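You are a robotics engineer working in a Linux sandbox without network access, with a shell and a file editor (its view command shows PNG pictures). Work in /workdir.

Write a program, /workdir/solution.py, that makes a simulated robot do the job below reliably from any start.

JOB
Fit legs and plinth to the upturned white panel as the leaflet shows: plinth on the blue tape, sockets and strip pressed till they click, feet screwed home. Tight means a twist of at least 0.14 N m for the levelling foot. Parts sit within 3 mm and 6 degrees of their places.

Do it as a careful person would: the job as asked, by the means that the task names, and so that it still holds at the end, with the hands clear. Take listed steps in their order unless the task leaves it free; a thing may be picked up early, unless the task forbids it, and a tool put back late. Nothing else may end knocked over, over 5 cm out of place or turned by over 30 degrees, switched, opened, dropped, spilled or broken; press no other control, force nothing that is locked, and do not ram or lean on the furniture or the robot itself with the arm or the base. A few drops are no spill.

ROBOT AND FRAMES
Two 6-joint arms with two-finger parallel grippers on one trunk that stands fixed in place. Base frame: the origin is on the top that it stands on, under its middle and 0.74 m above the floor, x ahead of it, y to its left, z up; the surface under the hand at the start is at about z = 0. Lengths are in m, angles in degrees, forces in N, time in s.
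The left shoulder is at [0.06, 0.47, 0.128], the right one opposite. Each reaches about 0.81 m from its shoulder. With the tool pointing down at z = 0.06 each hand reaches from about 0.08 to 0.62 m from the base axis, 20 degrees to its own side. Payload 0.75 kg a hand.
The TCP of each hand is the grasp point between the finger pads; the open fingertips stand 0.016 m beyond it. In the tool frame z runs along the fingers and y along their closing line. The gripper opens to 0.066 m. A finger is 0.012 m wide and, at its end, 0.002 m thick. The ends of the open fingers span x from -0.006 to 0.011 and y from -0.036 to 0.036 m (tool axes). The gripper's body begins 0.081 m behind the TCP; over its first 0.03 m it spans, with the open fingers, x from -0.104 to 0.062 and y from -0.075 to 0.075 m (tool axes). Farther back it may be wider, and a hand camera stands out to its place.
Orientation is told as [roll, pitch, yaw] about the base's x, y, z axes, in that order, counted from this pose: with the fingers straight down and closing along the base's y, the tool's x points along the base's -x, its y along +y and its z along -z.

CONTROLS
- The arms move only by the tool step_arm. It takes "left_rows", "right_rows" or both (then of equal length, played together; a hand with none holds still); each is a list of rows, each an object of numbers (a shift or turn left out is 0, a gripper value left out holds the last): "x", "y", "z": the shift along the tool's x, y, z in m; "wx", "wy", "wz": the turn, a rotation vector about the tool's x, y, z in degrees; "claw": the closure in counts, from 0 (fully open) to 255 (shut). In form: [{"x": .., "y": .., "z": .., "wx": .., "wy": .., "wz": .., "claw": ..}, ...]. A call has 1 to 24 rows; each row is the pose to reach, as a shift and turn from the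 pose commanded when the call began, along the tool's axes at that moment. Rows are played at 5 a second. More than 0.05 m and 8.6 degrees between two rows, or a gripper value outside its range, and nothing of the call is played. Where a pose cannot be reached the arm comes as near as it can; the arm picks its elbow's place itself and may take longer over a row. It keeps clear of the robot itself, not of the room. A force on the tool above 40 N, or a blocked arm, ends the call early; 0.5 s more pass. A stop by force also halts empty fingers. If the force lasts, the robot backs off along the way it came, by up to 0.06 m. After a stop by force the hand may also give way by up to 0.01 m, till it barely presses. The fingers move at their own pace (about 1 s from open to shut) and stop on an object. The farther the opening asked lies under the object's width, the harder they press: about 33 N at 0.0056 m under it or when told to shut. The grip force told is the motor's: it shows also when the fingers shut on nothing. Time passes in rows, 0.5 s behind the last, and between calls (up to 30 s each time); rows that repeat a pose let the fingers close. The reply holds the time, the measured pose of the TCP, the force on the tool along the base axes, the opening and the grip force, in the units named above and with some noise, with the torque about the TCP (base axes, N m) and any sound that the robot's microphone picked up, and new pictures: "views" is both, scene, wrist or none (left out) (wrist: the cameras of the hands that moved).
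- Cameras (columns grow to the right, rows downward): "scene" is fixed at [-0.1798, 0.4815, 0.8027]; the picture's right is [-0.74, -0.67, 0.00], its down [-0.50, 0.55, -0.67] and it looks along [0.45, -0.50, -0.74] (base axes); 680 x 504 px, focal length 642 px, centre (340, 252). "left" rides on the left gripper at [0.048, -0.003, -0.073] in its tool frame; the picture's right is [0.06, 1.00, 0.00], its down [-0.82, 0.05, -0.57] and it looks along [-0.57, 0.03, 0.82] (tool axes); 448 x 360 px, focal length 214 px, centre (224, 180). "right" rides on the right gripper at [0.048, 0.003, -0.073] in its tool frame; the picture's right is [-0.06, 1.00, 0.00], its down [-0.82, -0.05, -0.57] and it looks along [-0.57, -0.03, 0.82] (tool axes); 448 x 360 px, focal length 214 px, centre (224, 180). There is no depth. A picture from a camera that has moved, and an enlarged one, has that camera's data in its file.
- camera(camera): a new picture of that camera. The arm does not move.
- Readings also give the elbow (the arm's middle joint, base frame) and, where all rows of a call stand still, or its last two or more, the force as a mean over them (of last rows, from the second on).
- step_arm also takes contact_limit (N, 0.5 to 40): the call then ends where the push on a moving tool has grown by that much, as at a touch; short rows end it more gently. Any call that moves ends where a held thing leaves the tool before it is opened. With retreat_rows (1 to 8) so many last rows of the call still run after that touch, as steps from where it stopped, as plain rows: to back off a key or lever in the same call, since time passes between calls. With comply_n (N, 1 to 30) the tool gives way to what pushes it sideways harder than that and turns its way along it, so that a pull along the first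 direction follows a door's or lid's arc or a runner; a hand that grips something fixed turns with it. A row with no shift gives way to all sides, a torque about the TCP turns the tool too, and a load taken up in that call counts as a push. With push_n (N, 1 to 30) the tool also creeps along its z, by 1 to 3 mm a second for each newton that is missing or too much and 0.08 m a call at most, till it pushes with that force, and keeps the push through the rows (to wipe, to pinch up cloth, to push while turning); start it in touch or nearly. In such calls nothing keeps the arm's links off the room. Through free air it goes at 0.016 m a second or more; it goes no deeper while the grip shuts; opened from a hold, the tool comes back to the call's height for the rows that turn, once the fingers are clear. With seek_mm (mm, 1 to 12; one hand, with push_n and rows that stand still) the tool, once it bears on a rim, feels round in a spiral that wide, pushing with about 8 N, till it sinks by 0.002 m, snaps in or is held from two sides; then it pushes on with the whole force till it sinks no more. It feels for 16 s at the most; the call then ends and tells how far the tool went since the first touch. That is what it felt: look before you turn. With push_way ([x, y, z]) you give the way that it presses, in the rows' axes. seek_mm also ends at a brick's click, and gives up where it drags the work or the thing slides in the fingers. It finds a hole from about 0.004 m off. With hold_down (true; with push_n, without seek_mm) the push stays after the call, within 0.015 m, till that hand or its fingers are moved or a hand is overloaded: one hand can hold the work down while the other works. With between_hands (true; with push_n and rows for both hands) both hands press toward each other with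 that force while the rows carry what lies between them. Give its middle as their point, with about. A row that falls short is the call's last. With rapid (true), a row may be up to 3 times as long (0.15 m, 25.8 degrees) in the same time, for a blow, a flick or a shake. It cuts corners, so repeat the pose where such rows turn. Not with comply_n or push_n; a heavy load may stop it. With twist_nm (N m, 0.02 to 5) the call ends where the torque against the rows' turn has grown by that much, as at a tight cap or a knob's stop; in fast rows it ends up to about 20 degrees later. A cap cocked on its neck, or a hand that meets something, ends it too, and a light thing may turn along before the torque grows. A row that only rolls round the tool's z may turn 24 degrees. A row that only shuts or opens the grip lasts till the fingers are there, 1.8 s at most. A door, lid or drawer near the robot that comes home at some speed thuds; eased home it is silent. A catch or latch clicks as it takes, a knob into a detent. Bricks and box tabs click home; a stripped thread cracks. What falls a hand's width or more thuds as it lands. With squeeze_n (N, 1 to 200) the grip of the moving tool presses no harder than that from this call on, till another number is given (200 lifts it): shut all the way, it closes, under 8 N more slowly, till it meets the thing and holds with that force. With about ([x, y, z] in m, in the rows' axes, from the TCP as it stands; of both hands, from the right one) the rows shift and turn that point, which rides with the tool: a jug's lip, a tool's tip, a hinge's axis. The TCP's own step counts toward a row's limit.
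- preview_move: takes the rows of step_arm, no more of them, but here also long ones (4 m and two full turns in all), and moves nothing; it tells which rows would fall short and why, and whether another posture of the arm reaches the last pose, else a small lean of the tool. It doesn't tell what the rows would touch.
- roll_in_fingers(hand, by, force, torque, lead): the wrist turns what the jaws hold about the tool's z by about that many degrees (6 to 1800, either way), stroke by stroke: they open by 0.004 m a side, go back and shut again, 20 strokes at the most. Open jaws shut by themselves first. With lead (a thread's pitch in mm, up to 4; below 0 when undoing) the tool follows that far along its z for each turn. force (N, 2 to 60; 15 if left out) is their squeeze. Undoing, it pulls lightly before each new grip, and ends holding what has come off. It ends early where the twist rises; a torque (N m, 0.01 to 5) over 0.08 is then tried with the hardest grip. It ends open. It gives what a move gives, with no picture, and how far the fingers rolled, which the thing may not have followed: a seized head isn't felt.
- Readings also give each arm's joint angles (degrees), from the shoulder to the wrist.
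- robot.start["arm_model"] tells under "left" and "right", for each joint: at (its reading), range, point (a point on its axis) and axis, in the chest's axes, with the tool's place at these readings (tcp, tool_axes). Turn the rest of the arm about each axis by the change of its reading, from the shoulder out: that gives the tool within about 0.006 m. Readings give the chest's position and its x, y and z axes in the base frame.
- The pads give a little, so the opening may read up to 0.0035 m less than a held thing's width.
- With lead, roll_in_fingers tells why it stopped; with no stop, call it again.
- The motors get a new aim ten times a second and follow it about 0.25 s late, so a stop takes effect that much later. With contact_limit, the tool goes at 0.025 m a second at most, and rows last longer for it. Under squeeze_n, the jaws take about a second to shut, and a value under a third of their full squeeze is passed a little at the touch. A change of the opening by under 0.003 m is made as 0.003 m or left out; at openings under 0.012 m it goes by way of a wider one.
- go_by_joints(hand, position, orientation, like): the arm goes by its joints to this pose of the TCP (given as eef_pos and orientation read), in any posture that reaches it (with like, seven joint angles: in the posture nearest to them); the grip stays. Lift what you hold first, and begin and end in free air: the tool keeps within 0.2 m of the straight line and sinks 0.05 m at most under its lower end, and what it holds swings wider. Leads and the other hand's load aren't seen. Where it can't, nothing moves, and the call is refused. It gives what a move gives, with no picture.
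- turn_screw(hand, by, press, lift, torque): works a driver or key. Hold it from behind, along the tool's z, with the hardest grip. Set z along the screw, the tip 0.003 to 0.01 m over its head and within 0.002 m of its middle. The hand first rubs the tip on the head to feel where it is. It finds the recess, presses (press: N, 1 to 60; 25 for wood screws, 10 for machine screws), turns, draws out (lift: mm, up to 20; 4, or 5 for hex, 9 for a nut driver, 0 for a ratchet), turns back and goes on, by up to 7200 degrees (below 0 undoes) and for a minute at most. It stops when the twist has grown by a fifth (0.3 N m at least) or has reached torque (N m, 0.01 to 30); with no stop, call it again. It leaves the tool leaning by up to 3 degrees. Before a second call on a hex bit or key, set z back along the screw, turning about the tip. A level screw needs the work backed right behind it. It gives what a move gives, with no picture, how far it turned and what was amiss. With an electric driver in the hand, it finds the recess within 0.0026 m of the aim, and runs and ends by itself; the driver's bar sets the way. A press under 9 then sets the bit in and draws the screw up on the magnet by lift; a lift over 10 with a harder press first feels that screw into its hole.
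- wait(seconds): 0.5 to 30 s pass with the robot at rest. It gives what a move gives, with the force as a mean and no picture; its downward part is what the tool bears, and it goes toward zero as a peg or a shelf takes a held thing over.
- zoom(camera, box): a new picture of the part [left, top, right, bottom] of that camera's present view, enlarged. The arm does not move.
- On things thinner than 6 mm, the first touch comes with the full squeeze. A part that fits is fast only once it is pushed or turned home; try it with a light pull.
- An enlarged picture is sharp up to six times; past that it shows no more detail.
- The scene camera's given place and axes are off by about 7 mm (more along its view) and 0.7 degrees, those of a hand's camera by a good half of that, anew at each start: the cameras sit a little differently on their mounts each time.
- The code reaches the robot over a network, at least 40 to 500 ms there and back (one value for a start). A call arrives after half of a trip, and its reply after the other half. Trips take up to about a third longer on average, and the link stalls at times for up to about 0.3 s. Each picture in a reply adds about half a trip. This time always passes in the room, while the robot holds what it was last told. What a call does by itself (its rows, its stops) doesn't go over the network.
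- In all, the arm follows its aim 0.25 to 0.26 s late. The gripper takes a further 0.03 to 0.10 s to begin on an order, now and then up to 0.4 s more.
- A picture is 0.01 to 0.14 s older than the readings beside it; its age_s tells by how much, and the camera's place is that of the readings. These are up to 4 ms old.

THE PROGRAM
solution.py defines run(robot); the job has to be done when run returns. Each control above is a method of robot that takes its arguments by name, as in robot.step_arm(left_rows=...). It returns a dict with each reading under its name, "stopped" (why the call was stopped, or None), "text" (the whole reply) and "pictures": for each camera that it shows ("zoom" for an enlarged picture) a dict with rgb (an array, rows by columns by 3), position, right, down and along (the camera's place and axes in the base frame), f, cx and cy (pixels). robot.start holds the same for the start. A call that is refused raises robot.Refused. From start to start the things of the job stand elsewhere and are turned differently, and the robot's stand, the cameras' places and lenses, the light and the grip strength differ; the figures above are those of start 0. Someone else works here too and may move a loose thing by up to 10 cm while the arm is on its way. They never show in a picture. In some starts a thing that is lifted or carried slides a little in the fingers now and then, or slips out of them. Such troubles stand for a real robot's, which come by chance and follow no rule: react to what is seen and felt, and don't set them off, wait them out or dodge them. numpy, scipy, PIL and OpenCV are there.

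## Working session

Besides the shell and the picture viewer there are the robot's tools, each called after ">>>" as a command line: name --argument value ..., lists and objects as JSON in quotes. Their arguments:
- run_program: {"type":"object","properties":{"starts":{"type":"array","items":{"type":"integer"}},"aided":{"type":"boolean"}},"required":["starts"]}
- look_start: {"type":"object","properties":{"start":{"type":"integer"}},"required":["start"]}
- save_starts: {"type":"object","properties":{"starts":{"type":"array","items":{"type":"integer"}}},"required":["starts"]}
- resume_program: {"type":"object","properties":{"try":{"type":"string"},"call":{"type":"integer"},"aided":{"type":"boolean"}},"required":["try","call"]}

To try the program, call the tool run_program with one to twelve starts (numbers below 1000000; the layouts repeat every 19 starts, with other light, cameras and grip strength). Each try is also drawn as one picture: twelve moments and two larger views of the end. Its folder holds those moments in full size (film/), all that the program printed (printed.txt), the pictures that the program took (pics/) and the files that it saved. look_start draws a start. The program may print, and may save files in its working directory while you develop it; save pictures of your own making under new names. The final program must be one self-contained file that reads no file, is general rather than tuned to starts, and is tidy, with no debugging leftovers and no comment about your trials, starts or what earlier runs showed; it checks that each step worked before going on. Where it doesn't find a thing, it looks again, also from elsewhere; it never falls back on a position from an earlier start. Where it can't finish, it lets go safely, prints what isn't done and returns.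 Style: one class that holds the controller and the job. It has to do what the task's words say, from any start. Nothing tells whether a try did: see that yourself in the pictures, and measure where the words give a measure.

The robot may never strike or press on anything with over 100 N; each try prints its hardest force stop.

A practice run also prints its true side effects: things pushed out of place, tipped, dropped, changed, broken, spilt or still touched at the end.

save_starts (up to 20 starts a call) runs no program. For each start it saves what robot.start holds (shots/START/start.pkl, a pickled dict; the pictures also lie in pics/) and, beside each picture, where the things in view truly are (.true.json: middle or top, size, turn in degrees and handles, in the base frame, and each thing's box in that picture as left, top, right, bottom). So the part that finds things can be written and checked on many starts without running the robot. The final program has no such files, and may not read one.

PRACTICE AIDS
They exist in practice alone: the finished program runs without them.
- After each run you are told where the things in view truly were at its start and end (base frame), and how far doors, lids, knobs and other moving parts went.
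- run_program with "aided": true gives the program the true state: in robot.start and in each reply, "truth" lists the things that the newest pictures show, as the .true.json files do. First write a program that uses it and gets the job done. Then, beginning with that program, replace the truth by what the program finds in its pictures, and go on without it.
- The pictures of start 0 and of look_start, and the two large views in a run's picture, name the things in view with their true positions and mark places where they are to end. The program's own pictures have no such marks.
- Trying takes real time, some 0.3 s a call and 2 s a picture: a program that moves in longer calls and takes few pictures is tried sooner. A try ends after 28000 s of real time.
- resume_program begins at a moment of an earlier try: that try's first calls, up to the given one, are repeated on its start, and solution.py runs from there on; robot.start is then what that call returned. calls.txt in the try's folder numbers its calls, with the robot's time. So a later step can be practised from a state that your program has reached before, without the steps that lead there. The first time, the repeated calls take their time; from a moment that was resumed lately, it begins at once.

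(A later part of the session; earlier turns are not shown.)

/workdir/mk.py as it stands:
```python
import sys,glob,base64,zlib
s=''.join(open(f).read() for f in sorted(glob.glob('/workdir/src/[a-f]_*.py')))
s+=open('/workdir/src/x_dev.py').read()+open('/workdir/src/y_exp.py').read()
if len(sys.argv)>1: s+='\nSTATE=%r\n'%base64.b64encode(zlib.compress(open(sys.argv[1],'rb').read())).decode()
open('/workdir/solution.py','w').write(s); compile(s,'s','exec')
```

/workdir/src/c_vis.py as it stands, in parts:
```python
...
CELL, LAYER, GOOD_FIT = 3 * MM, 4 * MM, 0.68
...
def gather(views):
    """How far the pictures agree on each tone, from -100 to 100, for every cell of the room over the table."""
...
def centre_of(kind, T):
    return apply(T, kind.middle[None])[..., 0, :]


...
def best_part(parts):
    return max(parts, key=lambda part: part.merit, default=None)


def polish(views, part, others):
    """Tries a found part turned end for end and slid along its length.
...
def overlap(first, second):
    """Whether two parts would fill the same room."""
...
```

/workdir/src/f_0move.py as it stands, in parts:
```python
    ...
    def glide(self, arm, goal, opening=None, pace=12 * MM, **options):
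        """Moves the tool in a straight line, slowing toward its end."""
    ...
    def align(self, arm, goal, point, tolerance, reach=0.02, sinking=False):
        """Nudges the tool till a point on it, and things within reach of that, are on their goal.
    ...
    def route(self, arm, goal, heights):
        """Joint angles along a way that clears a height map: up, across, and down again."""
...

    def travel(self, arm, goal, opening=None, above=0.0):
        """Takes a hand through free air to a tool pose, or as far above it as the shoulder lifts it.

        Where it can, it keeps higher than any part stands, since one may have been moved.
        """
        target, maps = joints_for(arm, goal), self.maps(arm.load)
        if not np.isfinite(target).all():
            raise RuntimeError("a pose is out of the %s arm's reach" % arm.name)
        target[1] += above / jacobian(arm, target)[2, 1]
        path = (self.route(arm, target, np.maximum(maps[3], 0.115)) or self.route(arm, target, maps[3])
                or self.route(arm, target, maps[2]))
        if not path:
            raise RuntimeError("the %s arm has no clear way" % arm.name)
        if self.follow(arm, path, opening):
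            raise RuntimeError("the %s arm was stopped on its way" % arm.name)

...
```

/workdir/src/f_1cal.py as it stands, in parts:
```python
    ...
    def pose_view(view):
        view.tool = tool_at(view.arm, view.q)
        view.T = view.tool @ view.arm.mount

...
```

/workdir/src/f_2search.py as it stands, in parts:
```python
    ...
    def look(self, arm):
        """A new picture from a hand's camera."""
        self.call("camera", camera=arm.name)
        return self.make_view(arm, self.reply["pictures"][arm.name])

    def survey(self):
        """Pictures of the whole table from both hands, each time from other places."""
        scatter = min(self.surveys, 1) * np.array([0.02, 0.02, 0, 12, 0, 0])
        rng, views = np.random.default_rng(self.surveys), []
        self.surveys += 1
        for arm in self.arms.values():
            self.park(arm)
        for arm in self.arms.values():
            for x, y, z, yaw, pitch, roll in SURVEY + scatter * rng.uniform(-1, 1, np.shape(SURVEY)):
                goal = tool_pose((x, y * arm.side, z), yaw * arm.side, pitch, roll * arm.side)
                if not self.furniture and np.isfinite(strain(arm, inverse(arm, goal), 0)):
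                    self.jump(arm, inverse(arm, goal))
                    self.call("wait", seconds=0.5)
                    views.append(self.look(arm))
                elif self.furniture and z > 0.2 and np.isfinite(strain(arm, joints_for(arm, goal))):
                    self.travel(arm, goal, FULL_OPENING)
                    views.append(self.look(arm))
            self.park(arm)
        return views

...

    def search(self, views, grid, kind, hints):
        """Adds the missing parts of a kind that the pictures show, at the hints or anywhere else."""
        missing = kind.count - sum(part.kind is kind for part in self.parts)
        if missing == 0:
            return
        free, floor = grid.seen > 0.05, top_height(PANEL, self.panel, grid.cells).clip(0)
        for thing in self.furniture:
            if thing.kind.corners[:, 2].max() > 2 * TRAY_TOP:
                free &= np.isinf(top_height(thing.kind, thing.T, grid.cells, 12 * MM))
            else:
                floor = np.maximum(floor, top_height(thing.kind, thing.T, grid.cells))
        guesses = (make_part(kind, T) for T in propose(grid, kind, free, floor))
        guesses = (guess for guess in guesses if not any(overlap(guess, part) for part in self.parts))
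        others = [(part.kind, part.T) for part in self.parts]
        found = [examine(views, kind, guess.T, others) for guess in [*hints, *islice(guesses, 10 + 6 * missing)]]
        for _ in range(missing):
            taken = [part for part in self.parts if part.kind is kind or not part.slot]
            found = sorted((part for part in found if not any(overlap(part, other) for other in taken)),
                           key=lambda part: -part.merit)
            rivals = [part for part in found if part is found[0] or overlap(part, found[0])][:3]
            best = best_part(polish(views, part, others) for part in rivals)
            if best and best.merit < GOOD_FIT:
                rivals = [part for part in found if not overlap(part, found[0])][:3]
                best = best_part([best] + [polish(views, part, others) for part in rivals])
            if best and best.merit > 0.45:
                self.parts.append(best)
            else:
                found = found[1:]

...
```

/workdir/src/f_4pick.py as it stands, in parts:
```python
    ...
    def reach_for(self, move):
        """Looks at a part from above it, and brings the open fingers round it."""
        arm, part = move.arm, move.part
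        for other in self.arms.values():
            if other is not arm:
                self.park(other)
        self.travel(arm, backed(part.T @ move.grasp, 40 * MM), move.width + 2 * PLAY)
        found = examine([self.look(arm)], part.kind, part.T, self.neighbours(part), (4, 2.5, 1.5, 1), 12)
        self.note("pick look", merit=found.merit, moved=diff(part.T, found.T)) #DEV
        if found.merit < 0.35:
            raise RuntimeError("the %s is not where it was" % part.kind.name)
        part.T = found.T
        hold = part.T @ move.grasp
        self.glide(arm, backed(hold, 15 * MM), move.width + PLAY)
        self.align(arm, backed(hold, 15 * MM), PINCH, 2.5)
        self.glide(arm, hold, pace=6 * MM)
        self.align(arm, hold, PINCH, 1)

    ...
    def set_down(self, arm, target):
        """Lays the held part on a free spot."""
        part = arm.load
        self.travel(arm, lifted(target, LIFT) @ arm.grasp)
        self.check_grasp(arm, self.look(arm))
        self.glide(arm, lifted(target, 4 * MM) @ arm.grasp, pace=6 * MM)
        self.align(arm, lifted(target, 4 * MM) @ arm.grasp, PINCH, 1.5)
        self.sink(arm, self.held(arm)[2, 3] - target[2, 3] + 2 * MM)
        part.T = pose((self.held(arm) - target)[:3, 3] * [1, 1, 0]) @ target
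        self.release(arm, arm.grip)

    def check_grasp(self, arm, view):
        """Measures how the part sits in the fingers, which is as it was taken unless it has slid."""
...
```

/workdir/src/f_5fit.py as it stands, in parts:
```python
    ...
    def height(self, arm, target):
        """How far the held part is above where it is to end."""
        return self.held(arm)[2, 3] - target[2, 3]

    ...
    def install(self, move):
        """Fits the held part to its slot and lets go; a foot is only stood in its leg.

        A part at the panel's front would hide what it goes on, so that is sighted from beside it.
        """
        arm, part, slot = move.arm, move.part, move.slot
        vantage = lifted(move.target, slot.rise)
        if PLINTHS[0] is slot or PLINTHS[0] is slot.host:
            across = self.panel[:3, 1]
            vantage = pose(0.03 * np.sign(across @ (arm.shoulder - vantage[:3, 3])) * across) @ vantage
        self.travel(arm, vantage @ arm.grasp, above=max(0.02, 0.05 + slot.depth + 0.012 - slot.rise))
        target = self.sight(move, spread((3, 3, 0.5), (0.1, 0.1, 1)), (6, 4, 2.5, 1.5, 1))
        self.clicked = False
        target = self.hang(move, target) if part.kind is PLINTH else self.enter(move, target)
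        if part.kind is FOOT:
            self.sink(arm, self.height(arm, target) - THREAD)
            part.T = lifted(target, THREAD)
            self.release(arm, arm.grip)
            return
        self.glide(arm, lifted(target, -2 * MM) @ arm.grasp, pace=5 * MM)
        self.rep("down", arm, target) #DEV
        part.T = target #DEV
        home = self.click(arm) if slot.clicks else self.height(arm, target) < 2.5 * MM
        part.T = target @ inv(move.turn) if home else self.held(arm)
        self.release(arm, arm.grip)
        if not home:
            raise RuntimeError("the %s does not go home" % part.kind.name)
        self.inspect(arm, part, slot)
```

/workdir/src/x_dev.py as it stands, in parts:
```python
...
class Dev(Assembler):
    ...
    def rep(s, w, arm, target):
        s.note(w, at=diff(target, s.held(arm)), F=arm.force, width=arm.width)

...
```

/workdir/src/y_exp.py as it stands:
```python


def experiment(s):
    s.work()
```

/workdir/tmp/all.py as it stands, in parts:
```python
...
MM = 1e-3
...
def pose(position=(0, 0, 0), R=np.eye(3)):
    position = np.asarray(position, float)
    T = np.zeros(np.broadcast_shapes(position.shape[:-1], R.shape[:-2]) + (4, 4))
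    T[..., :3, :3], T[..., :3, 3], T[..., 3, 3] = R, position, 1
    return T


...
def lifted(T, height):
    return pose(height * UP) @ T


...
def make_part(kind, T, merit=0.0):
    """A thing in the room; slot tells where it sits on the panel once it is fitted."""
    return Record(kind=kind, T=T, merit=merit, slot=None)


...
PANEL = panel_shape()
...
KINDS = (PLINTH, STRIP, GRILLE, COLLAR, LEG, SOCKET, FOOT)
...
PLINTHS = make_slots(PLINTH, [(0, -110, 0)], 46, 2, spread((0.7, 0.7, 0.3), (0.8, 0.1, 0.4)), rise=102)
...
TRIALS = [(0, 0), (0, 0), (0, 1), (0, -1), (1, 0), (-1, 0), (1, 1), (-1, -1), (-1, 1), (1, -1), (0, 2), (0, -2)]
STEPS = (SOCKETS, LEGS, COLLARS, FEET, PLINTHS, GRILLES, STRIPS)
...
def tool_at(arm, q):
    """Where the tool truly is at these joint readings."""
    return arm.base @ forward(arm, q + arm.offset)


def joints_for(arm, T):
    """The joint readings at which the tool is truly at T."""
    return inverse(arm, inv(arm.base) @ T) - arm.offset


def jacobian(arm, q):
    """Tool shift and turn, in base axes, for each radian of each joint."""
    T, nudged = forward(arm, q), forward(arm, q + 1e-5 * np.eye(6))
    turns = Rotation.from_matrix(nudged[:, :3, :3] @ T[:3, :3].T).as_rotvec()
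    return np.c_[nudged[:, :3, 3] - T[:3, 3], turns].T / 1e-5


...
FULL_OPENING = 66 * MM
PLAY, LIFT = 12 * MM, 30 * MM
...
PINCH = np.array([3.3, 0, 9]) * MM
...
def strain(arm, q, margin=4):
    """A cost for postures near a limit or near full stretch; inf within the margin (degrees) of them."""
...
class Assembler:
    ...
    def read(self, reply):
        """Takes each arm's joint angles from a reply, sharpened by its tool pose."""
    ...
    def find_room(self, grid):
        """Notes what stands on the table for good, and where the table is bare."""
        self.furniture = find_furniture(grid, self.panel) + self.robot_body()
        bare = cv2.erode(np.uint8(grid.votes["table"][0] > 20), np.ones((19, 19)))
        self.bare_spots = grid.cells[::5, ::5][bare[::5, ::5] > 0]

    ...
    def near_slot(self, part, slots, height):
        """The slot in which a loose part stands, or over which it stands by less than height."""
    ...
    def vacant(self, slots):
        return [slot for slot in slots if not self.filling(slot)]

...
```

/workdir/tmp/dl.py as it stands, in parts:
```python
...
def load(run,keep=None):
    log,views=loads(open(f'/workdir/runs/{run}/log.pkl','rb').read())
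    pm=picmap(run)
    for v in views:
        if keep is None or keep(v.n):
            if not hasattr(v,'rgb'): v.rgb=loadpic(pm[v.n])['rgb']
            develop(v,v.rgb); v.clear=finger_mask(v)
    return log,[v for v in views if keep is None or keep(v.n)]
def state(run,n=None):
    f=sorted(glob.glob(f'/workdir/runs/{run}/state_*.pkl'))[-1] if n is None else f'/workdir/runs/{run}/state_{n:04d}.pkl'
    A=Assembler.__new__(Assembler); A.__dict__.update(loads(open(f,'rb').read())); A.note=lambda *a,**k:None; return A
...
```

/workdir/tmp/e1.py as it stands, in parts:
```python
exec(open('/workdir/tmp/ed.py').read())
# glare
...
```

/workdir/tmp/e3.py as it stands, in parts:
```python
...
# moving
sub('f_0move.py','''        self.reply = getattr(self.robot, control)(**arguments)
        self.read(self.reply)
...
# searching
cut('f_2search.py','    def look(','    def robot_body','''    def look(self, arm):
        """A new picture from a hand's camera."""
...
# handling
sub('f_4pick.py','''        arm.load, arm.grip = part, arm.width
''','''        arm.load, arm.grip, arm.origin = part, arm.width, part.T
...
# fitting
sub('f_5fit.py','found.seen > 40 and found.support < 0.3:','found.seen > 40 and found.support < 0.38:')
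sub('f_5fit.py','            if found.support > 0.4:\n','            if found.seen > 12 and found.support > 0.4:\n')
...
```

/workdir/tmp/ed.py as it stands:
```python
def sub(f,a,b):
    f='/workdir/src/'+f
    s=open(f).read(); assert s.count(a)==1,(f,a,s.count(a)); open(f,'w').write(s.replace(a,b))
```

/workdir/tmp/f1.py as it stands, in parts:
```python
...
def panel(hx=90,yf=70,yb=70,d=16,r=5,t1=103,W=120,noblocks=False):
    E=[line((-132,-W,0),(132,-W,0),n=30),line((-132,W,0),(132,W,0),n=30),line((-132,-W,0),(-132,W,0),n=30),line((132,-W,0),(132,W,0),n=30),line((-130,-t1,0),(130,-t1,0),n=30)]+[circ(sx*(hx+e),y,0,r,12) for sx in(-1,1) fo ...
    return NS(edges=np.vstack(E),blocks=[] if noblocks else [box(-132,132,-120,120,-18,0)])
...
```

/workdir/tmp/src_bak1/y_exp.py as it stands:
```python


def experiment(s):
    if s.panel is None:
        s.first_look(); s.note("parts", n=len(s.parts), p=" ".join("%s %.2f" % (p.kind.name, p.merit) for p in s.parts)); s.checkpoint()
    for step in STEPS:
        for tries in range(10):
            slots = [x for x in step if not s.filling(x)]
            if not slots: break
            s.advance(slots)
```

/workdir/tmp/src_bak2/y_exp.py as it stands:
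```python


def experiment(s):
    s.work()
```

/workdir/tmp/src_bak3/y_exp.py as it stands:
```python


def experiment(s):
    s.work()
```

```bash
cd /workdir && export OMP_NUM_THREADS=1 OPENBLAS_NUM_THREADS=1 && cat > tmp/e2.py <<'E'
exec(open('/workdir/tmp/ed.py').read())
sub('f_2search.py','''    def search(self, views, grid, kind, hints):
''','''    def has_room(self, part):
        """Whether a loose part can be where it seems: at a slot of its kind, or clear of all that is built."""
        built = [make_part(PANEL, self.panel)] + [other for other in self.parts if other.slot]
        slots = [slot for step in STEPS for slot in self.vacant(step) if slot.kind is part.kind]
        return self.near_slot(part, slots, 0.1) or not any(overlap(part, other) for other in built)

    def search(self, views, grid, kind, hints):
''')
sub('f_2search.py','''        guesses = (guess for guess in guesses if not any(overlap(guess, part) for part in self.parts))
''','''        guesses = (guess for guess in guesses
                   if self.has_room(guess) and not any(overlap(guess, part) for part in self.parts))
''')
sub('f_2search.py','''            best = best_part(polish(views, part, others) for part in rivals)
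            if best and best.merit < GOOD_FIT:
                rivals = [part for part in found if not overlap(part, found[0])][:3]
                best = best_part([best] + [polish(views, part, others) for part in rivals])
''','''            polished = list(filter(self.has_room, (polish(views, part, others) for part in rivals)))
            if all(part.merit < GOOD_FIT for part in polished):
                rivals = [part for part in found if not overlap(part, found[0])][:3]
                polished += filter(self.has_room, (polish(views, part, others) for part in rivals))
            best = best_part(polished)
''')
sub('f_0move.py','''    def travel(self, arm, goal, opening=None, above=0.0):
        """Takes a hand through free air to a tool pose, or as far above it as the shoulder lifts it.

        Where it can, it keeps higher than any part stands, since one may have been moved.
        """
        target, maps = joints_for(arm, goal), self.maps(arm.load)
        if not np.isfinite(target).all():
            raise RuntimeError("a pose is out of the %s arm's reach" % arm.name)
        target[1] += above / jacobian(arm, target)[2, 1]
        path = (self.route(arm, target, np.maximum(maps[3], 0.115)) or self.route(arm, target, maps[3])
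                or self.route(arm, target, maps[2]))
        if not path:
''','''    def travel(self, arm, *goals, opening=None, above=0.0):
        """Takes a hand to the first tool pose that it has a clear way to, or above it by the shoulder's swing.

        Where it can, it keeps higher than any part stands, since one may have been moved.
        """
        maps = self.maps(arm.load)
        targets = [q - np.eye(6)[1] * above / abs(jacobian(arm, q)[2, 1])
                   for q in joints_for(arm, np.array(goals)) if np.isfinite(strain(arm, q, 1))]
        paths = (self.route(arm, target, heights)
                 for target, heights in product(targets, (np.maximum(maps[3], 0.115), maps[3], maps[2])))
        path = next(filter(None, paths), None)
        if not path:
''')
sub('f_2search.py','self.travel(arm, goal, FULL_OPENING)','self.travel(arm, goal, opening=FULL_OPENING)')
sub('f_4pick.py','40 * MM), move.width + 2 * PLAY)','40 * MM), opening=move.width + 2 * PLAY)')
sub('f_5fit.py','''        vantage = lifted(move.target, slot.rise)
        if PLINTHS[0] is slot or PLINTHS[0] is slot.host:
            across = self.panel[:3, 1]
            vantage = pose(0.03 * np.sign(across @ (arm.shoulder - vantage[:3, 3])) * across) @ vantage
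        self.travel(arm, vantage @ arm.grasp, above=max(0.02, 0.05 + slot.depth + 0.012 - slot.rise))
''','''        over, across = lifted(move.target, slot.rise) @ arm.grasp, self.panel[:3, 1]
        across = across * np.sign(across @ (arm.shoulder - over[:3, 3]))
        asides = (30, -30, 15, -15, 0) if PLINTHS[0] is slot or PLINTHS[0] is slot.host else (0,)
        self.travel(arm, *(pose(aside * MM * across) @ over for aside in asides),
                    above=max(0.02, 0.062 + slot.depth - slot.rise))
''')
sub('f_4pick.py','''        """Lays the held part on a free spot."""
        part = arm.load
        self.travel(arm, lifted(target, LIFT) @ arm.grasp)
        self.check_grasp(arm, self.look(arm))
        self.glide(arm, lifted(target, 4 * MM) @ arm.grasp, pace=6 * MM)
        self.align(arm, lifted(target, 4 * MM) @ arm.grasp, PINCH, 1.5)
''','''        """Lays the held part on a free spot or back in its holder; if it meets a rim, tries beside it."""
        part = arm.load
        self.travel(arm, lifted(target, LIFT) @ arm.grasp)
        self.check_grasp(arm, self.look(arm))
        for shift in TRIALS:
            hold = pose(np.r_[shift, 0] * MM) @ target @ arm.grasp
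            self.glide(arm, lifted(hold, 19 * MM), pace=8 * MM)
            self.align(arm, lifted(hold, 19 * MM), PINCH, 0.8, part.kind.lever)
            self.glide(arm, lifted(hold, 4 * MM), pace=4 * MM)
            self.rep("set down", arm, target) #DEV
            if self.height(arm, target) < 7.5 * MM:
                break
''')
E
python3 tmp/e2.py && grep -n "travel(" src/*.py && python3 - <<'E'
exec(open('tmp/dl.py').read())
np.set_printoptions(precision=1,suppress=True,linewidth=200)
A=state('024_start0',591); arm=A.arms['right']
print(jacobian(arm,arm.q)[2,1])
class Done(Exception): pass
def fol(arm,path,opening): print(len(path),np.array([tool_at(arm,q)[:3,3] for q in path])[::3]*1000); raise Done
A.follow=fol
try: A.install(Record(arm=arm,part=arm.load,slot=PLINTHS[0],target=A.panel@PLINTHS[0].place))
except Done: pass
E
```

```text
src/f_0move.py:152:    def travel(self, arm, *goals, opening=None, above=0.0):
src/f_0move.py:173:            self.travel(arm, rest_pose(arm))
src/f_2search.py:24:                    self.travel(arm, goal, opening=FULL_OPENING)
src/f_4pick.py:18:        self.travel(arm, backed(part.T @ move.grasp, 40 * MM), opening=move.width + 2 * PLAY)
src/f_4pick.py:57:        self.travel(arm, lifted(target, LIFT) @ arm.grasp)
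src/f_5fit.py:190:        self.travel(arm, *(pose(aside * MM * across) @ over for aside in asides),
-0.25991064094565974
22 [[ 303.  -358.3  120. ]
 [ 311.2 -332.1  183.1]
 [ 325.  -270.9  195.5]
 [ 324.9 -204.3  202.9]
 [ 309.5 -135.7  205.2]
 [ 278.3  -69.   202.6]
 [ 231.7   -8.1  195.3]
 [ 213.8   12.1  174.4]]
```

```bash
cd /workdir && export OMP_NUM_THREADS=1 OPENBLAS_NUM_THREADS=1 && cat > tmp/ev2.py <<'E'
exec(open('tmp/dl.py').read())
np.set_printoptions(precision=0,suppress=True,linewidth=200)
for arg in sys.argv[1:]:
    run,*r=arg.split(':')
    a,b=map(int,r) if r else (0,int(sorted(glob.glob(f'runs/{run}/state_*.pkl'))[0][-8:-4]))
    A=state(run,b); log,views=load(run,lambda n:a<n<=b); del log
    for v in views: v.arm=A.arms[v.arm.name]; A.pose_view(v); v.rgb=None
    old=[p for p in A.parts if not p.slot]; A.parts=[p for p in A.parts if p.slot]
    t=time.time(); grid=gather(views)
    if not A.parts: A.find_room(grid)
    for kind in KINDS: A.search(views,grid,kind,[])
    out=[]
    for p in A.parts:
        if p.slot: continue
        o=min((o for o in old if o.kind is p.kind),key=lambda o:np.linalg.norm(centre_of(o.kind,o.T)-centre_of(p.kind,p.T)),default=None)
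        if o is None or np.linalg.norm(centre_of(o.kind,o.T)-centre_of(p.kind,p.T))>0.002 or p.merit<0.65 or abs(o.T[2,2]-p.T[2,2])>0.05:
            out.append(f"{p.kind.name} m={p.merit:.2f} {centre_of(p.kind,p.T)*1000} z={p.T[2,2]:.2f} | old "+(f"m={o.merit:.2f} {centre_of(o.kind,o.T)*1000} z={o.T[2,2]:.2f}" if o else ''))
    print(arg,'n=%d'%len(A.parts),'%.0fs'%(time.time()-t),'min %.2f'%min(p.merit for p in A.parts if not p.slot),*['\n     '+o for o in out],flush=True)
E
(python3 tmp/ev2.py 024_start7 024_start7:588:635 024_start7:635:682 024_start7:682:728 024_start7:728:773 024_start8:84:168 024_start0 024_start1 024_start10 > tmp/o1.txt 2>&1 &); python3 tmp/ev2.py 024_start17 024_start3 024_start5 024_start6 024_start9 ; cat tmp/o1.txt
```

```text
024_start17 n=17 76s min 0.64 
     socket m=0.64 [280. 365.  21.] z=0.99 | old m=0.74 [280. 363.  23.] z=0.96
024_start3 n=17 65s min 0.76
024_start5 n=17 68s min 0.73
024_start6 n=17 73s min 0.73
024_start9 n=17 72s min 0.71
024_start7 n=17 74s min 0.65 
     strip m=0.79 [342. 347.  41.] z=1.00 | old m=0.47 [453. -43.  13.] z=0.91 
     foot m=0.65 [384. 171.  21.] z=1.00 | old m=0.65 [384. 171.  21.] z=1.00
024_start7:588:635 n=17 17s min 0.79 
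     strip m=0.79 [342. 347.  41.] z=1.00 | old m=0.52 [452. -42.  14.] z=0.77
024_start7:635:682 n=17 19s min 0.77 
     strip m=0.77 [342. 347.  41.] z=1.00 | old m=0.59 [230. -30.  28.] z=0.00
024_start7:682:728 n=17 16s min 0.78 
     strip m=0.78 [342. 347.  41.] z=1.00 | old m=0.61 [233.  -4.  33.] z=0.01
024_start7:728:773 n=17 17s min 0.77 
     strip m=0.77 [342. 347.  41.] z=1.00 | old m=0.77 [225. -30.   9.] z=0.01
024_start8:84:168 n=17 67s min 0.72
024_start0 n=17 92s min 0.65
```

```bash
cd /workdir && while pgrep -f ev2.py >/dev/null; do sleep 5; done; tail -5 tmp/o1.txt; python3 mk.py
```

```text
024_start0 n=17 92s min 0.65
024_start1 n=17 76s min 0.65 
     foot m=0.65 [374. 132.  13.] z=0.69 | old m=0.65 [374. 132.  13.] z=0.69
024_start10 n=17 76s min 0.63 
     foot m=0.63 [ 335. -181.   21.] z=1.00 | old m=0.62 [ 335. -181.   21.] z=1.00
```

>>> run_program --starts '[19,29,12,13,14,16,18,26,21,34]' --aided true

```text
start 19: the program ran to its end; ended at 1277 s after 685 calls; force stops 0; side effects: none; picture: runs/025_start19/film.png
truly, at the start (base frame, m): slim unit floor panel middle [0.298, 0.008, 0.009], turned -90.0 degrees; square leg middle [0.264, 0.209, 0.06], turned -89.0 degrees; square leg middle [0.262, -0.185, 0.06], turned -89.0 degrees; square leg middle [0.262, 0.293, 0.06], turned -89.0 degrees; square leg middle [0.263, -0.269, 0.06], turned -89.0 degrees; red plinth collar middle [0.405, -0.183, 0.031], turned -89.0 degrees; red plinth collar middle [0.406, -0.267, 0.031], turned -89.0 degrees; notched green plinth middle [0.299, -0.359, 0.066], turned 1.0 degrees; vent grille middle [0.408, 0.255, 0.045], turned -89.0 degrees; leg socket middle [0.194, 0.207, 0.031], turned -89.0 degrees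; levelling foot middle [0.334, 0.211, 0.021], turned -89.0 degrees; leg socket middle [0.192, -0.186, 0.031], turned -89.0 degrees; levelling foot middle [0.332, -0.184, 0.021], turned -89.0 degrees; leg socket middle [0.192, 0.291, 0.031], turned -89.0 degrees; levelling foot middle [0.332, 0.295, 0.021], turned -89.0 degrees; leg socket middle [0.119, -0.212, 0.018], turned -61.0 degrees
truly, at the end (base frame, m): slim unit floor panel middle [0.294, 0.009, 0.009], turned -90.0 degrees; square leg middle [0.225, 0.1, 0.064], turned -91.0 degrees; square leg middle [0.224, -0.08, 0.064], turned -91.0 degrees; square leg middle [0.365, 0.099, 0.064], turned -92.0 degrees; square leg middle [0.364, -0.081, 0.064], turned -92.0 degrees; red plinth collar middle [0.218, 0.1, 0.055], turned -90.0 degrees; notched green plinth middle [0.188, 0.01, 0.062], turned -90.0 degrees; vent grille middle [0.184, 0.01, 0.083], turned -90.0 degrees; leg socket middle [0.225, 0.1, 0.027], turned -90.0 degrees; levelling foot middle [0.365, 0.099, 0.1], turned -98.0 degrees; levelling foot middle [0.364, -0.081, 0.101], turned -56.0 degrees; leg socket middle [0.365, 0.099, 0.027], turned -91.0 degrees; levelling foot middle [0.225, 0.1, 0.1], turned -125.0 degrees; leg socket middle [0.364, -0.081, 0.027], turned 89.0 degrees; levelling foot middle [0.224, -0.08, 0.1], turned -63.0 degrees; plinth sealing strip middle [0.184, 0.01, 0.107], turned -90.0 degrees
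The plinth stands 0.6 mm from its place.
All parts are fitted.

start 29: the program ran to its end; ended at 1507 s after 749 calls; force stops 0; side effects: none; picture: runs/025_start29/film.png
truly, at the start (base frame, m): slim unit floor panel middle [0.291, 0.016, 0.009], turned -96.0 degrees; square leg middle [0.256, 0.225, 0.06], turned -94.0 degrees; square leg middle [0.265, -0.182, 0.06], turned -90.0 degrees; square leg middle [0.265, -0.266, 0.06], turned -90.0 degrees; red plinth collar middle [0.408, -0.182, 0.031], turned -90.0 degrees; red plinth collar middle [0.408, -0.266, 0.031], turned -90.0 degrees; notched green plinth middle [0.3, -0.356, 0.066], turned 0.0 degrees; vent grille middle [0.404, 0.258, 0.045], turned -94.0 degrees; leg socket middle [0.187, 0.229, 0.031], turned -94.0 degrees; levelling foot middle [0.326, 0.221, 0.021], turned -94.0 degrees; leg socket middle [0.195, -0.182, 0.031], turned -90.0 degrees; levelling foot middle [0.335, -0.182, 0.021], turned -90.0 degrees; leg socket middle [0.192, 0.313, 0.031], turned -94.0 degrees; leg socket middle [0.135, -0.201, 0.019], turned 82.0 degrees; levelling foot middle [0.335, -0.266, 0.021], turned -90.0 degrees; plinth sealing strip middle [0.303, 0.4, 0.041], turned -4.0 degrees
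truly, at the end (base frame, m): slim unit floor panel middle [0.291, 0.016, 0.009], turned -96.0 degrees; square leg middle [0.23, 0.112, 0.064], turned -96.0 degrees; square leg middle [0.37, 0.098, 0.064], turned 173.0 degrees; square leg middle [0.352, -0.081, 0.064], turned -7.0 degrees; red plinth collar middle [0.206, -0.067, 0.055], turned -96.0 degrees; red plinth collar middle [0.224, 0.112, 0.055], turned -96.0 degrees; notched green plinth middle [0.186, 0.025, 0.062], turned -96.0 degrees; vent grille middle [0.182, 0.025, 0.083], turned -96.0 degrees; leg socket middle [0.23, 0.112, 0.027], turned -96.0 degrees; levelling foot middle [0.37, 0.098, 0.1], turned -116.0 degrees; leg socket middle [0.212, -0.067, 0.027], turned -96.0 degrees; levelling foot middle [0.352, -0.081, 0.1], turned -64.0 degrees; leg socket middle [0.37, 0.098, 0.027], turned -96.0 degrees; levelling foot middle [0.23, 0.112, 0.1], turned -133.0 degrees; leg socket middle [0.352, -0.081, 0.027], turned 84.0 degrees; levelling foot middle [0.213, -0.067, 0.1], turned -78.0 degrees
Setback: the plinth does not go home
The plinth stands 1.2 mm from its place.
All parts are fitted.

start 12: the program ran to its end; ended at 1524 s after 751 calls; force stops 0; side effects: none; picture: runs/025_start12/film.png
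truly, at the start (base frame, m): slim unit floor panel middle [0.277, -0.027, 0.009], turned -90.0 degrees; square leg middle [0.308, 0.165, 0.06], turned -87.0 degrees; square leg middle [0.315, -0.232, 0.06], turned -90.0 degrees; square leg middle [0.303, 0.248, 0.06], turned -87.0 degrees; square leg middle [0.315, -0.316, 0.06], turned -90.0 degrees; red plinth collar middle [0.458, -0.232, 0.031], turned -90.0 degrees; red plinth collar middle [0.458, -0.316, 0.031], turned -90.0 degrees; notched green plinth middle [0.35, -0.406, 0.066], turned 0.0 degrees; vent grille middle [0.45, 0.215, 0.045], turned -87.0 degrees; leg socket middle [0.238, 0.16, 0.031], turned -87.0 degrees; levelling foot middle [0.378, 0.169, 0.021], turned -87.0 degrees; leg socket middle [0.166, -0.219, 0.019], turned -146.0 degrees; levelling foot middle [0.385, -0.232, 0.021], turned -90.0 degrees; leg socket middle [0.233, 0.244, 0.031], turned -87.0 degrees; levelling foot middle [0.373, 0.253, 0.021], turned -87.0 degrees; leg socket middle [0.245, -0.316, 0.031], turned -90.0 degrees
truly, at the end (base frame, m): slim unit floor panel middle [0.276, -0.027, 0.009], turned -90.0 degrees; square leg middle [0.347, 0.062, 0.064], turned -93.0 degrees; square leg middle [0.346, -0.118, 0.064], turned -1.0 degrees; square leg middle [0.207, 0.063, 0.064], turned 180.0 degrees; square leg middle [0.206, -0.117, 0.064], turned -1.0 degrees; red plinth collar middle [0.199, -0.117, 0.055], turned -90.0 degrees; red plinth collar middle [0.2, 0.063, 0.055], turned -91.0 degrees; notched green plinth middle [0.17, -0.027, 0.062], turned -91.0 degrees; vent grille middle [0.167, -0.028, 0.083], turned -91.0 degrees; leg socket middle [0.207, 0.063, 0.027], turned -90.0 degrees; levelling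 foot middle [0.347, 0.062, 0.1], turned -152.0 degrees; leg socket middle [0.206, -0.117, 0.027], turned 90.0 degrees; levelling foot middle [0.346, -0.118, 0.101], turned -79.0 degrees; leg socket middle [0.347, 0.062, 0.027], turned 89.0 degrees; levelling foot middle [0.207, 0.063, 0.1], turned -105.0 degrees; leg socket middle [0.346, -0.118, 0.027], turned 90.0 degrees
Setback: the collar is not where it was
The plinth stands 1.4 mm from its place.
The plinth stands 0.6 mm from its place.
All parts are fitted.

start 13: the program ran to its end; ended at 4627 s after 1844 calls; force stops 2, the hardest at 60 N; side effects: none; picture: runs/025_start13/film.png
truly, at the start (base frame, m): slim unit floor panel middle [0.323, -0.039, 0.009], turned -92.0 degrees; square leg middle [0.31, 0.181, 0.06], turned -88.0 degrees; square leg middle [0.315, -0.232, 0.06], turned -90.0 degrees; square leg middle [0.307, 0.265, 0.06], turned -88.0 degrees; square leg middle [0.315, -0.316, 0.06], turned -90.0 degrees; red plinth collar middle [0.458, -0.232, 0.031], turned -90.0 degrees; red plinth collar middle [0.458, -0.316, 0.031], turned -90.0 degrees; notched green plinth middle [0.35, -0.406, 0.066], turned 0.0 degrees; vent grille middle [0.454, 0.228, 0.045], turned -88.0 degrees; leg socket middle [0.24, 0.179, 0.031], turned -88.0 degrees; levelling foot middle [0.38, 0.184, 0.021], turned -88.0 degrees; leg socket middle [0.171, -0.249, 0.019], turned -135.0 degrees; levelling foot middle [0.385, -0.232, 0.021], turned -90.0 degrees; leg socket middle [0.237, 0.263, 0.031], turned -88.0 degrees; levelling foot middle [0.377, 0.268, 0.021], turned -88.0 degrees; leg socket middle [0.172, -0.336, 0.018], turned -76.0 degrees
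truly, at the end (base frame, m): slim unit floor panel middle [0.326, -0.034, 0.009], turned -90.0 degrees; square leg middle [0.256, 0.055, 0.064], turned 0.0 degrees; square leg middle [0.257, -0.124, 0.064], turned -89.0 degrees; square leg middle [0.396, 0.056, 0.064], turned 180.0 degrees; square leg middle [0.397, -0.123, 0.064], turned -1.0 degrees; red plinth collar middle [0.25, -0.124, 0.055], turned -89.0 degrees; red plinth collar middle [0.249, 0.055, 0.055], turned -90.0 degrees; notched green plinth middle [0.376, -0.397, 0.066], turned 5.0 degrees; vent grille middle [0.453, 0.228, 0.045], turned -88.0 degrees; leg socket middle [0.256, 0.056, 0.027], turned -90.0 degrees; levelling foot middle [0.396, 0.056, 0.1], turned -124.0 degrees; leg socket middle [0.257, -0.124, 0.027], turned 90.0 degrees; levelling foot middle [0.397, -0.123, 0.1], turned 158.0 degrees; leg socket middle [0.396, 0.056, 0.027], turned -90.0 degrees; levelling foot middle [0.256, 0.055, 0.1], turned -109.0 degrees; leg socket middle [0.397, -0.124, 0.027], turned 89.0 degrees
Setback: the socket does not go in
Setback: the fingers missed the socket
Setback: the fingers missed the socket
Setback: the fingers missed the leg
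Setback: the panel is not where it was
Setback: the panel is not where it was
Setback: the fingers missed the foot
Setback: the foot is not where it was
Setback: the panel is not where it was
Setback: the foot is not where it was
Setback: no foot can be reached
Setback: no foot can be reached
Setback: no foot can be reached
Setback: no foot can be reached
Setback: no foot can be reached
Not fitted: 1 x foot, 1 x plinth, 1 x grille, 1 x strip

start 14: the program ran to its end; ended at 1454 s after 819 calls; force stops 0; side effects: none; picture: runs/025_start14/film.png
truly, at the start (base frame, m): slim unit floor panel middle [0.338, -0.026, 0.009], turned -91.0 degrees; square leg middle [0.309, 0.172, 0.06], turned -89.0 degrees; square leg middle [0.315, -0.232, 0.06], turned -90.0 degrees; square leg middle [0.308, 0.256, 0.06], turned -89.0 degrees; square leg middle [0.315, -0.316, 0.06], turned -90.0 degrees; red plinth collar middle [0.458, -0.232, 0.031], turned -90.0 degrees; red plinth collar middle [0.458, -0.316, 0.031], turned -90.0 degrees; notched green plinth middle [0.35, -0.406, 0.066], turned 0.0 degrees; vent grille middle [0.453, 0.215, 0.045], turned -89.0 degrees; leg socket middle [0.239, 0.171, 0.031], turned -89.0 degrees; levelling foot middle [0.379, 0.172, 0.021], turned -89.0 degrees; leg socket middle [0.245, -0.232, 0.031], turned -90.0 degrees; levelling foot middle [0.385, -0.232, 0.021], turned -90.0 degrees; leg socket middle [0.238, 0.255, 0.031], turned -89.0 degrees; levelling foot middle [0.378, 0.256, 0.021], turned -89.0 degrees; leg socket middle [0.168, -0.302, 0.019], turned -93.0 degrees
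truly, at the end (base frame, m): slim unit floor panel middle [0.336, -0.024, 0.009], turned -90.0 degrees; square leg middle [0.266, 0.067, 0.064], turned -92.0 degrees; square leg middle [0.265, -0.113, 0.064], turned -2.0 degrees; square leg middle [0.406, 0.066, 0.064], turned 179.0 degrees; square leg middle [0.405, -0.114, 0.064], turned -92.0 degrees; red plinth collar middle [0.258, -0.113, 0.055], turned -94.0 degrees; red plinth collar middle [0.26, 0.067, 0.055], turned -94.0 degrees; notched green plinth middle [0.229, -0.021, 0.062], turned -90.0 degrees; vent grille middle [0.226, -0.022, 0.083], turned -90.0 degrees; leg socket middle [0.406, 0.066, 0.027], turned -91.0 degrees; levelling foot middle [0.406, 0.066, 0.1], turned -125.0 degrees; leg socket middle [0.265, -0.113, 0.027], turned -90.0 degrees; levelling foot middle [0.405, -0.114, 0.1], turned -80.0 degrees; leg socket middle [0.266, 0.067, 0.027], turned -90.0 degrees; levelling foot middle [0.266, 0.067, 0.1], turned -135.0 degrees; leg socket middle [0.405, -0.114, 0.027], turned -90.0 degrees
Setback: the panel was not found
The plinth stands 2.6 mm from its place.
The plinth stands 1.1 mm from its place.
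All parts are fitted.

start 16: the program ran to its end; ended at 1491 s after 714 calls; force stops 0; side effects: none; picture: runs/025_start16/film.png
truly, at the start (base frame, m): slim unit floor panel middle [0.33, -0.03, 0.009], turned -90.0 degrees; square leg middle [0.325, 0.155, 0.06], turned -90.0 degrees; square leg middle [0.313, -0.237, 0.06], turned -93.0 degrees; square leg middle [0.325, 0.239, 0.06], turned -90.0 degrees; square leg middle [0.309, -0.32, 0.06], turned -93.0 degrees; red plinth collar middle [0.457, -0.243, 0.031], turned -93.0 degrees; red plinth collar middle [0.453, -0.327, 0.031], turned -93.0 degrees; notched green plinth middle [0.34, -0.412, 0.066], turned -3.0 degrees; vent grille middle [0.47, 0.197, 0.045], turned -90.0 degrees; leg socket middle [0.255, 0.155, 0.031], turned -90.0 degrees; levelling foot middle [0.395, 0.155, 0.021], turned -90.0 degrees; leg socket middle [0.243, -0.233, 0.031], turned -93.0 degrees; levelling foot middle [0.383, -0.24, 0.021], turned -93.0 degrees; leg socket middle [0.255, 0.239, 0.031], turned -90.0 degrees; levelling foot middle [0.395, 0.239, 0.021], turned -90.0 degrees; leg socket middle [0.17, -0.263, 0.018], turned 95.0 degrees
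truly, at the end (base frame, m): slim unit floor panel middle [0.329, -0.029, 0.009], turned -90.0 degrees; square leg middle [0.258, 0.061, 0.064], turned -92.0 degrees; square leg middle [0.259, -0.119, 0.064], turned -92.0 degrees; square leg middle [0.398, 0.062, 0.064], turned -180.0 degrees; square leg middle [0.399, -0.118, 0.064], turned 0.0 degrees; red plinth collar middle [0.252, 0.061, 0.055], turned -93.0 degrees; notched green plinth middle [0.223, -0.028, 0.062], turned -90.0 degrees; vent grille middle [0.219, -0.028, 0.083], turned -89.0 degrees; levelling foot middle [0.258, 0.061, 0.1], turned -92.0 degrees; levelling foot middle [0.399, -0.118, 0.101], turned -73.0 degrees; leg socket middle [0.398, 0.062, 0.027], turned -90.0 degrees; levelling foot middle [0.398, 0.062, 0.1], turned -96.0 degrees; leg socket middle [0.399, -0.118, 0.027], turned 91.0 degrees; levelling foot middle [0.259, -0.119, 0.101], turned -80.0 degrees; plinth sealing strip middle [0.219, -0.028, 0.107], turned -90.0 degrees; pink polishing cloth middle [0.378, 0.507, 0.016], its own corners [[0.252, 0.471, 0.002], [0.348, 0.524, 0.001], [0.471, 0.617, 0.001], [0.434, 0.442, 0.001]], 24% lying open
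The plinth stands 2.8 mm from its place.
The plinth stands 1.2 mm from its place.
All parts are fitted.

start 18: the program ran to its end; ended at 1401 s after 738 calls; force stops 0; side effects: none; picture: runs/025_start18/film.png
truly, at the start (base frame, m): slim unit floor panel middle [0.348, -0.021, 0.009], turned -90.0 degrees; square leg middle [0.315, 0.172, 0.06], turned -90.0 degrees; square leg middle [0.315, -0.232, 0.06], turned -90.0 degrees; square leg middle [0.315, 0.256, 0.06], turned -90.0 degrees; square leg middle [0.315, -0.316, 0.06], turned -90.0 degrees; red plinth collar middle [0.458, -0.232, 0.031], turned -90.0 degrees; red plinth collar middle [0.458, -0.316, 0.031], turned -90.0 degrees; notched green plinth middle [0.35, -0.406, 0.066], turned 0.0 degrees; vent grille middle [0.46, 0.214, 0.045], turned -90.0 degrees; leg socket middle [0.245, 0.172, 0.031], turned -90.0 degrees; levelling foot middle [0.385, 0.172, 0.021], turned -90.0 degrees; leg socket middle [0.173, -0.269, 0.018], turned 124.0 degrees; levelling foot middle [0.385, -0.232, 0.021], turned -90.0 degrees; leg socket middle [0.245, 0.256, 0.031], turned -90.0 degrees; levelling foot middle [0.385, 0.256, 0.021], turned -90.0 degrees; leg socket middle [0.167, -0.327, 0.019], turned -137.0 degrees
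truly, at the end (base frame, m): slim unit floor panel middle [0.345, -0.02, 0.009], turned -90.0 degrees; square leg middle [0.275, 0.07, 0.064], turned -91.0 degrees; square leg middle [0.275, -0.11, 0.064], turned -90.0 degrees; square leg middle [0.415, 0.069, 0.064], turned 179.0 degrees; square leg middle [0.415, -0.111, 0.064], turned -2.0 degrees; red plinth collar middle [0.269, -0.109, 0.055], turned -90.0 degrees; red plinth collar middle [0.268, 0.07, 0.055], turned -91.0 degrees; notched green plinth middle [0.239, -0.019, 0.062], turned -90.0 degrees; vent grille middle [0.236, -0.02, 0.083], turned -90.0 degrees; leg socket middle [0.275, 0.07, 0.027], turned -90.0 degrees; levelling foot middle [0.415, 0.069, 0.1], turned -108.0 degrees; levelling foot middle [0.415, -0.111, 0.1], turned -66.0 degrees; leg socket middle [0.415, 0.069, 0.027], turned -91.0 degrees; levelling foot middle [0.275, 0.07, 0.1], turned -107.0 degrees; leg socket middle [0.415, -0.111, 0.027], turned 90.0 degrees; levelling foot middle [0.275, -0.11, 0.1], turned -86.0 degrees
The plinth stands 1.6 mm from its place.
The plinth stands 0.9 mm from its place.
All parts are fitted.

start 26: the program ran to its end; ended at 1445 s after 674 calls; force stops 0; side effects: none; picture: runs/025_start26/film.png
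truly, at the start (base frame, m): slim unit floor panel middle [0.338, -0.039, 0.009], turned -94.0 degrees; square leg middle [0.316, 0.166, 0.06], turned -88.0 degrees; square leg middle [0.315, -0.232, 0.06], turned -90.0 degrees; square leg middle [0.313, 0.25, 0.06], turned -88.0 degrees; square leg middle [0.315, -0.316, 0.06], turned -90.0 degrees; red plinth collar middle [0.458, -0.232, 0.031], turned -90.0 degrees; red plinth collar middle [0.458, -0.316, 0.031], turned -90.0 degrees; notched green plinth middle [0.35, -0.406, 0.066], turned 0.0 degrees; vent grille middle [0.459, 0.213, 0.045], turned -88.0 degrees; leg socket middle [0.246, 0.164, 0.031], turned -88.0 degrees; levelling foot middle [0.386, 0.168, 0.021], turned -88.0 degrees; leg socket middle [0.166, -0.261, 0.019], turned -62.0 degrees; levelling foot middle [0.385, -0.232, 0.021], turned -90.0 degrees; leg socket middle [0.243, 0.247, 0.031], turned -88.0 degrees; levelling foot middle [0.383, 0.252, 0.021], turned -88.0 degrees; leg socket middle [0.245, -0.316, 0.031], turned -90.0 degrees
truly, at the end (base frame, m): slim unit floor panel middle [0.337, -0.038, 0.009], turned -94.0 degrees; square leg middle [0.273, 0.056, 0.064], turned -94.0 degrees; square leg middle [0.261, -0.123, 0.064], turned -4.0 degrees; square leg middle [0.412, 0.047, 0.064], turned -94.0 degrees; square leg middle [0.401, -0.132, 0.064], turned -4.0 degrees; red plinth collar middle [0.255, -0.123, 0.055], turned -94.0 degrees; red plinth collar middle [0.266, 0.057, 0.055], turned -93.0 degrees; notched green plinth middle [0.231, -0.031, 0.062], turned -93.0 degrees; vent grille middle [0.227, -0.03, 0.083], turned -93.0 degrees; leg socket middle [0.273, 0.056, 0.027], turned -93.0 degrees; levelling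 foot middle [0.401, -0.132, 0.1], turned -76.0 degrees; leg socket middle [0.412, 0.048, 0.027], turned -94.0 degrees; leg socket middle [0.401, -0.132, 0.027], turned 87.0 degrees; levelling foot middle [0.261, -0.123, 0.101], turned 12.0 degrees; plinth sealing strip middle [0.227, -0.03, 0.107], turned -93.0 degrees; pink polishing cloth middle [0.378, 0.507, 0.016], its own corners [[0.252, 0.471, 0.002], [0.348, 0.524, 0.001], [0.471, 0.617, 0.001], [0.434, 0.442, 0.001]], 24% lying open
The plinth stands 0.6 mm from its place.
All parts are fitted.

start 21: the program ran to its end; ended at 1609 s after 858 calls; force stops 0; side effects: none; picture: runs/025_start21/film.png
truly, at the start (base frame, m): slim unit floor panel middle [0.358, 0.01, 0.009], turned 90.0 degrees; square leg middle [0.3, 0.229, 0.06], turned -89.0 degrees; square leg middle [0.307, -0.181, 0.06], turned -89.0 degrees; square leg middle [0.298, 0.313, 0.06], turned -89.0 degrees; square leg middle [0.308, -0.265, 0.06], turned -89.0 degrees; red plinth collar middle [0.451, -0.18, 0.031], turned -89.0 degrees; red plinth collar middle [0.452, -0.264, 0.031], turned -89.0 degrees; notched green plinth middle [0.344, -0.355, 0.066], turned 1.0 degrees; vent grille middle [0.444, 0.274, 0.045], turned -89.0 degrees; leg socket middle [0.23, 0.227, 0.031], turned -89.0 degrees; levelling foot middle [0.37, 0.23, 0.021], turned -89.0 degrees; leg socket middle [0.237, -0.182, 0.031], turned -89.0 degrees; levelling foot middle [0.377, -0.181, 0.021], turned -89.0 degrees; leg socket middle [0.228, 0.311, 0.031], turned -89.0 degrees; levelling foot middle [0.368, 0.314, 0.021], turned -89.0 degrees; leg socket middle [0.238, -0.266, 0.031], turned -89.0 degrees
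truly, at the end (base frame, m): slim unit floor panel middle [0.355, 0.012, 0.009], turned 90.0 degrees; square leg middle [0.285, 0.101, 0.064], turned -91.0 degrees; square leg middle [0.285, -0.079, 0.064], turned -90.0 degrees; square leg middle [0.424, 0.102, 0.064], turned -178.0 degrees; square leg middle [0.425, -0.078, 0.064], turned 2.0 degrees; red plinth collar middle [0.432, -0.078, 0.055], turned 92.0 degrees; red plinth collar middle [0.431, 0.102, 0.055], turned 93.0 degrees; notched green plinth middle [0.462, 0.013, 0.062], turned 90.0 degrees; vent grille middle [0.465, 0.012, 0.083], turned -90.0 degrees; leg socket middle [0.284, 0.101, 0.027], turned -90.0 degrees; levelling foot middle [0.424, 0.102, 0.1], turned -118.0 degrees; leg socket middle [0.285, -0.079, 0.027], turned -90.0 degrees; levelling foot middle [0.425, -0.078, 0.1], turned -94.0 degrees; leg socket middle [0.424, 0.102, 0.027], turned -90.0 degrees; levelling foot middle [0.285, 0.101, 0.101], turned -109.0 degrees; leg socket middle [0.425, -0.078, 0.027], turned -90.0 degrees
Setback: the strip slipped out of the fingers
The plinth stands 2.9 mm from its place.
The plinth stands 1.1 mm from its place.
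All parts are fitted.

start 34: the program ran to its end; ended at 1522 s after 718 calls; force stops 0; side effects: none; picture: runs/025_start34/film.png
truly, at the start (base frame, m): slim unit floor panel middle [0.352, -0.019, 0.009], turned 177.0 degrees; square leg middle [0.315, 0.172, 0.06], turned -90.0 degrees; square leg middle [0.315, -0.232, 0.06], turned -90.0 degrees; square leg middle [0.315, 0.256, 0.06], turned -90.0 degrees; square leg middle [0.315, -0.316, 0.06], turned -90.0 degrees; red plinth collar middle [0.458, -0.232, 0.031], turned -90.0 degrees; red plinth collar middle [0.458, -0.316, 0.031], turned -90.0 degrees; notched green plinth middle [0.35, -0.406, 0.066], turned 0.0 degrees; vent grille middle [0.46, 0.214, 0.045], turned -90.0 degrees; leg socket middle [0.245, 0.172, 0.031], turned -90.0 degrees; levelling foot middle [0.385, 0.172, 0.021], turned -90.0 degrees; leg socket middle [0.165, -0.324, 0.019], turned 111.0 degrees; levelling foot middle [0.385, -0.232, 0.021], turned -90.0 degrees; leg socket middle [0.245, 0.256, 0.031], turned -90.0 degrees; levelling foot middle [0.385, 0.256, 0.021], turned -90.0 degrees; leg socket middle [0.245, -0.316, 0.031], turned -90.0 degrees
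truly, at the end (base frame, m): slim unit floor panel middle [0.349, -0.019, 0.009], turned 177.0 degrees; square leg middle [0.263, 0.056, 0.064], turned -93.0 degrees; square leg middle [0.443, 0.046, 0.064], turned -93.0 degrees; red plinth collar middle [0.263, 0.062, 0.055], turned 177.0 degrees; red plinth collar middle [0.443, 0.052, 0.055], turned 178.0 degrees; notched green plinth middle [0.355, 0.087, 0.062], turned 177.0 degrees; vent grille middle [0.356, 0.091, 0.083], turned -3.0 degrees; leg socket middle [0.264, 0.056, 0.027], turned 177.0 degrees; levelling foot middle [0.263, 0.056, 0.101], turned -151.0 degrees; levelling foot middle [0.435, -0.094, 0.1], turned -85.0 degrees; leg socket middle [0.443, 0.046, 0.027], turned 176.0 degrees; levelling foot middle [0.443, 0.046, 0.1], turned -109.0 degrees; leg socket middle [0.435, -0.094, 0.027], turned 176.0 degrees; levelling foot middle [0.256, -0.083, 0.1], turned 3.0 degrees; plinth sealing strip middle [0.355, 0.091, 0.107], turned -3.0 degrees; pink polishing cloth middle [0.378, 0.507, 0.016], its own corners [[0.252, 0.471, 0.002], [0.348, 0.524, 0.001], [0.471, 0.617, 0.001], [0.434, 0.442, 0.001]], 24% lying open
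The plinth stands 0.4 mm from its place.
All parts are fitted.
```

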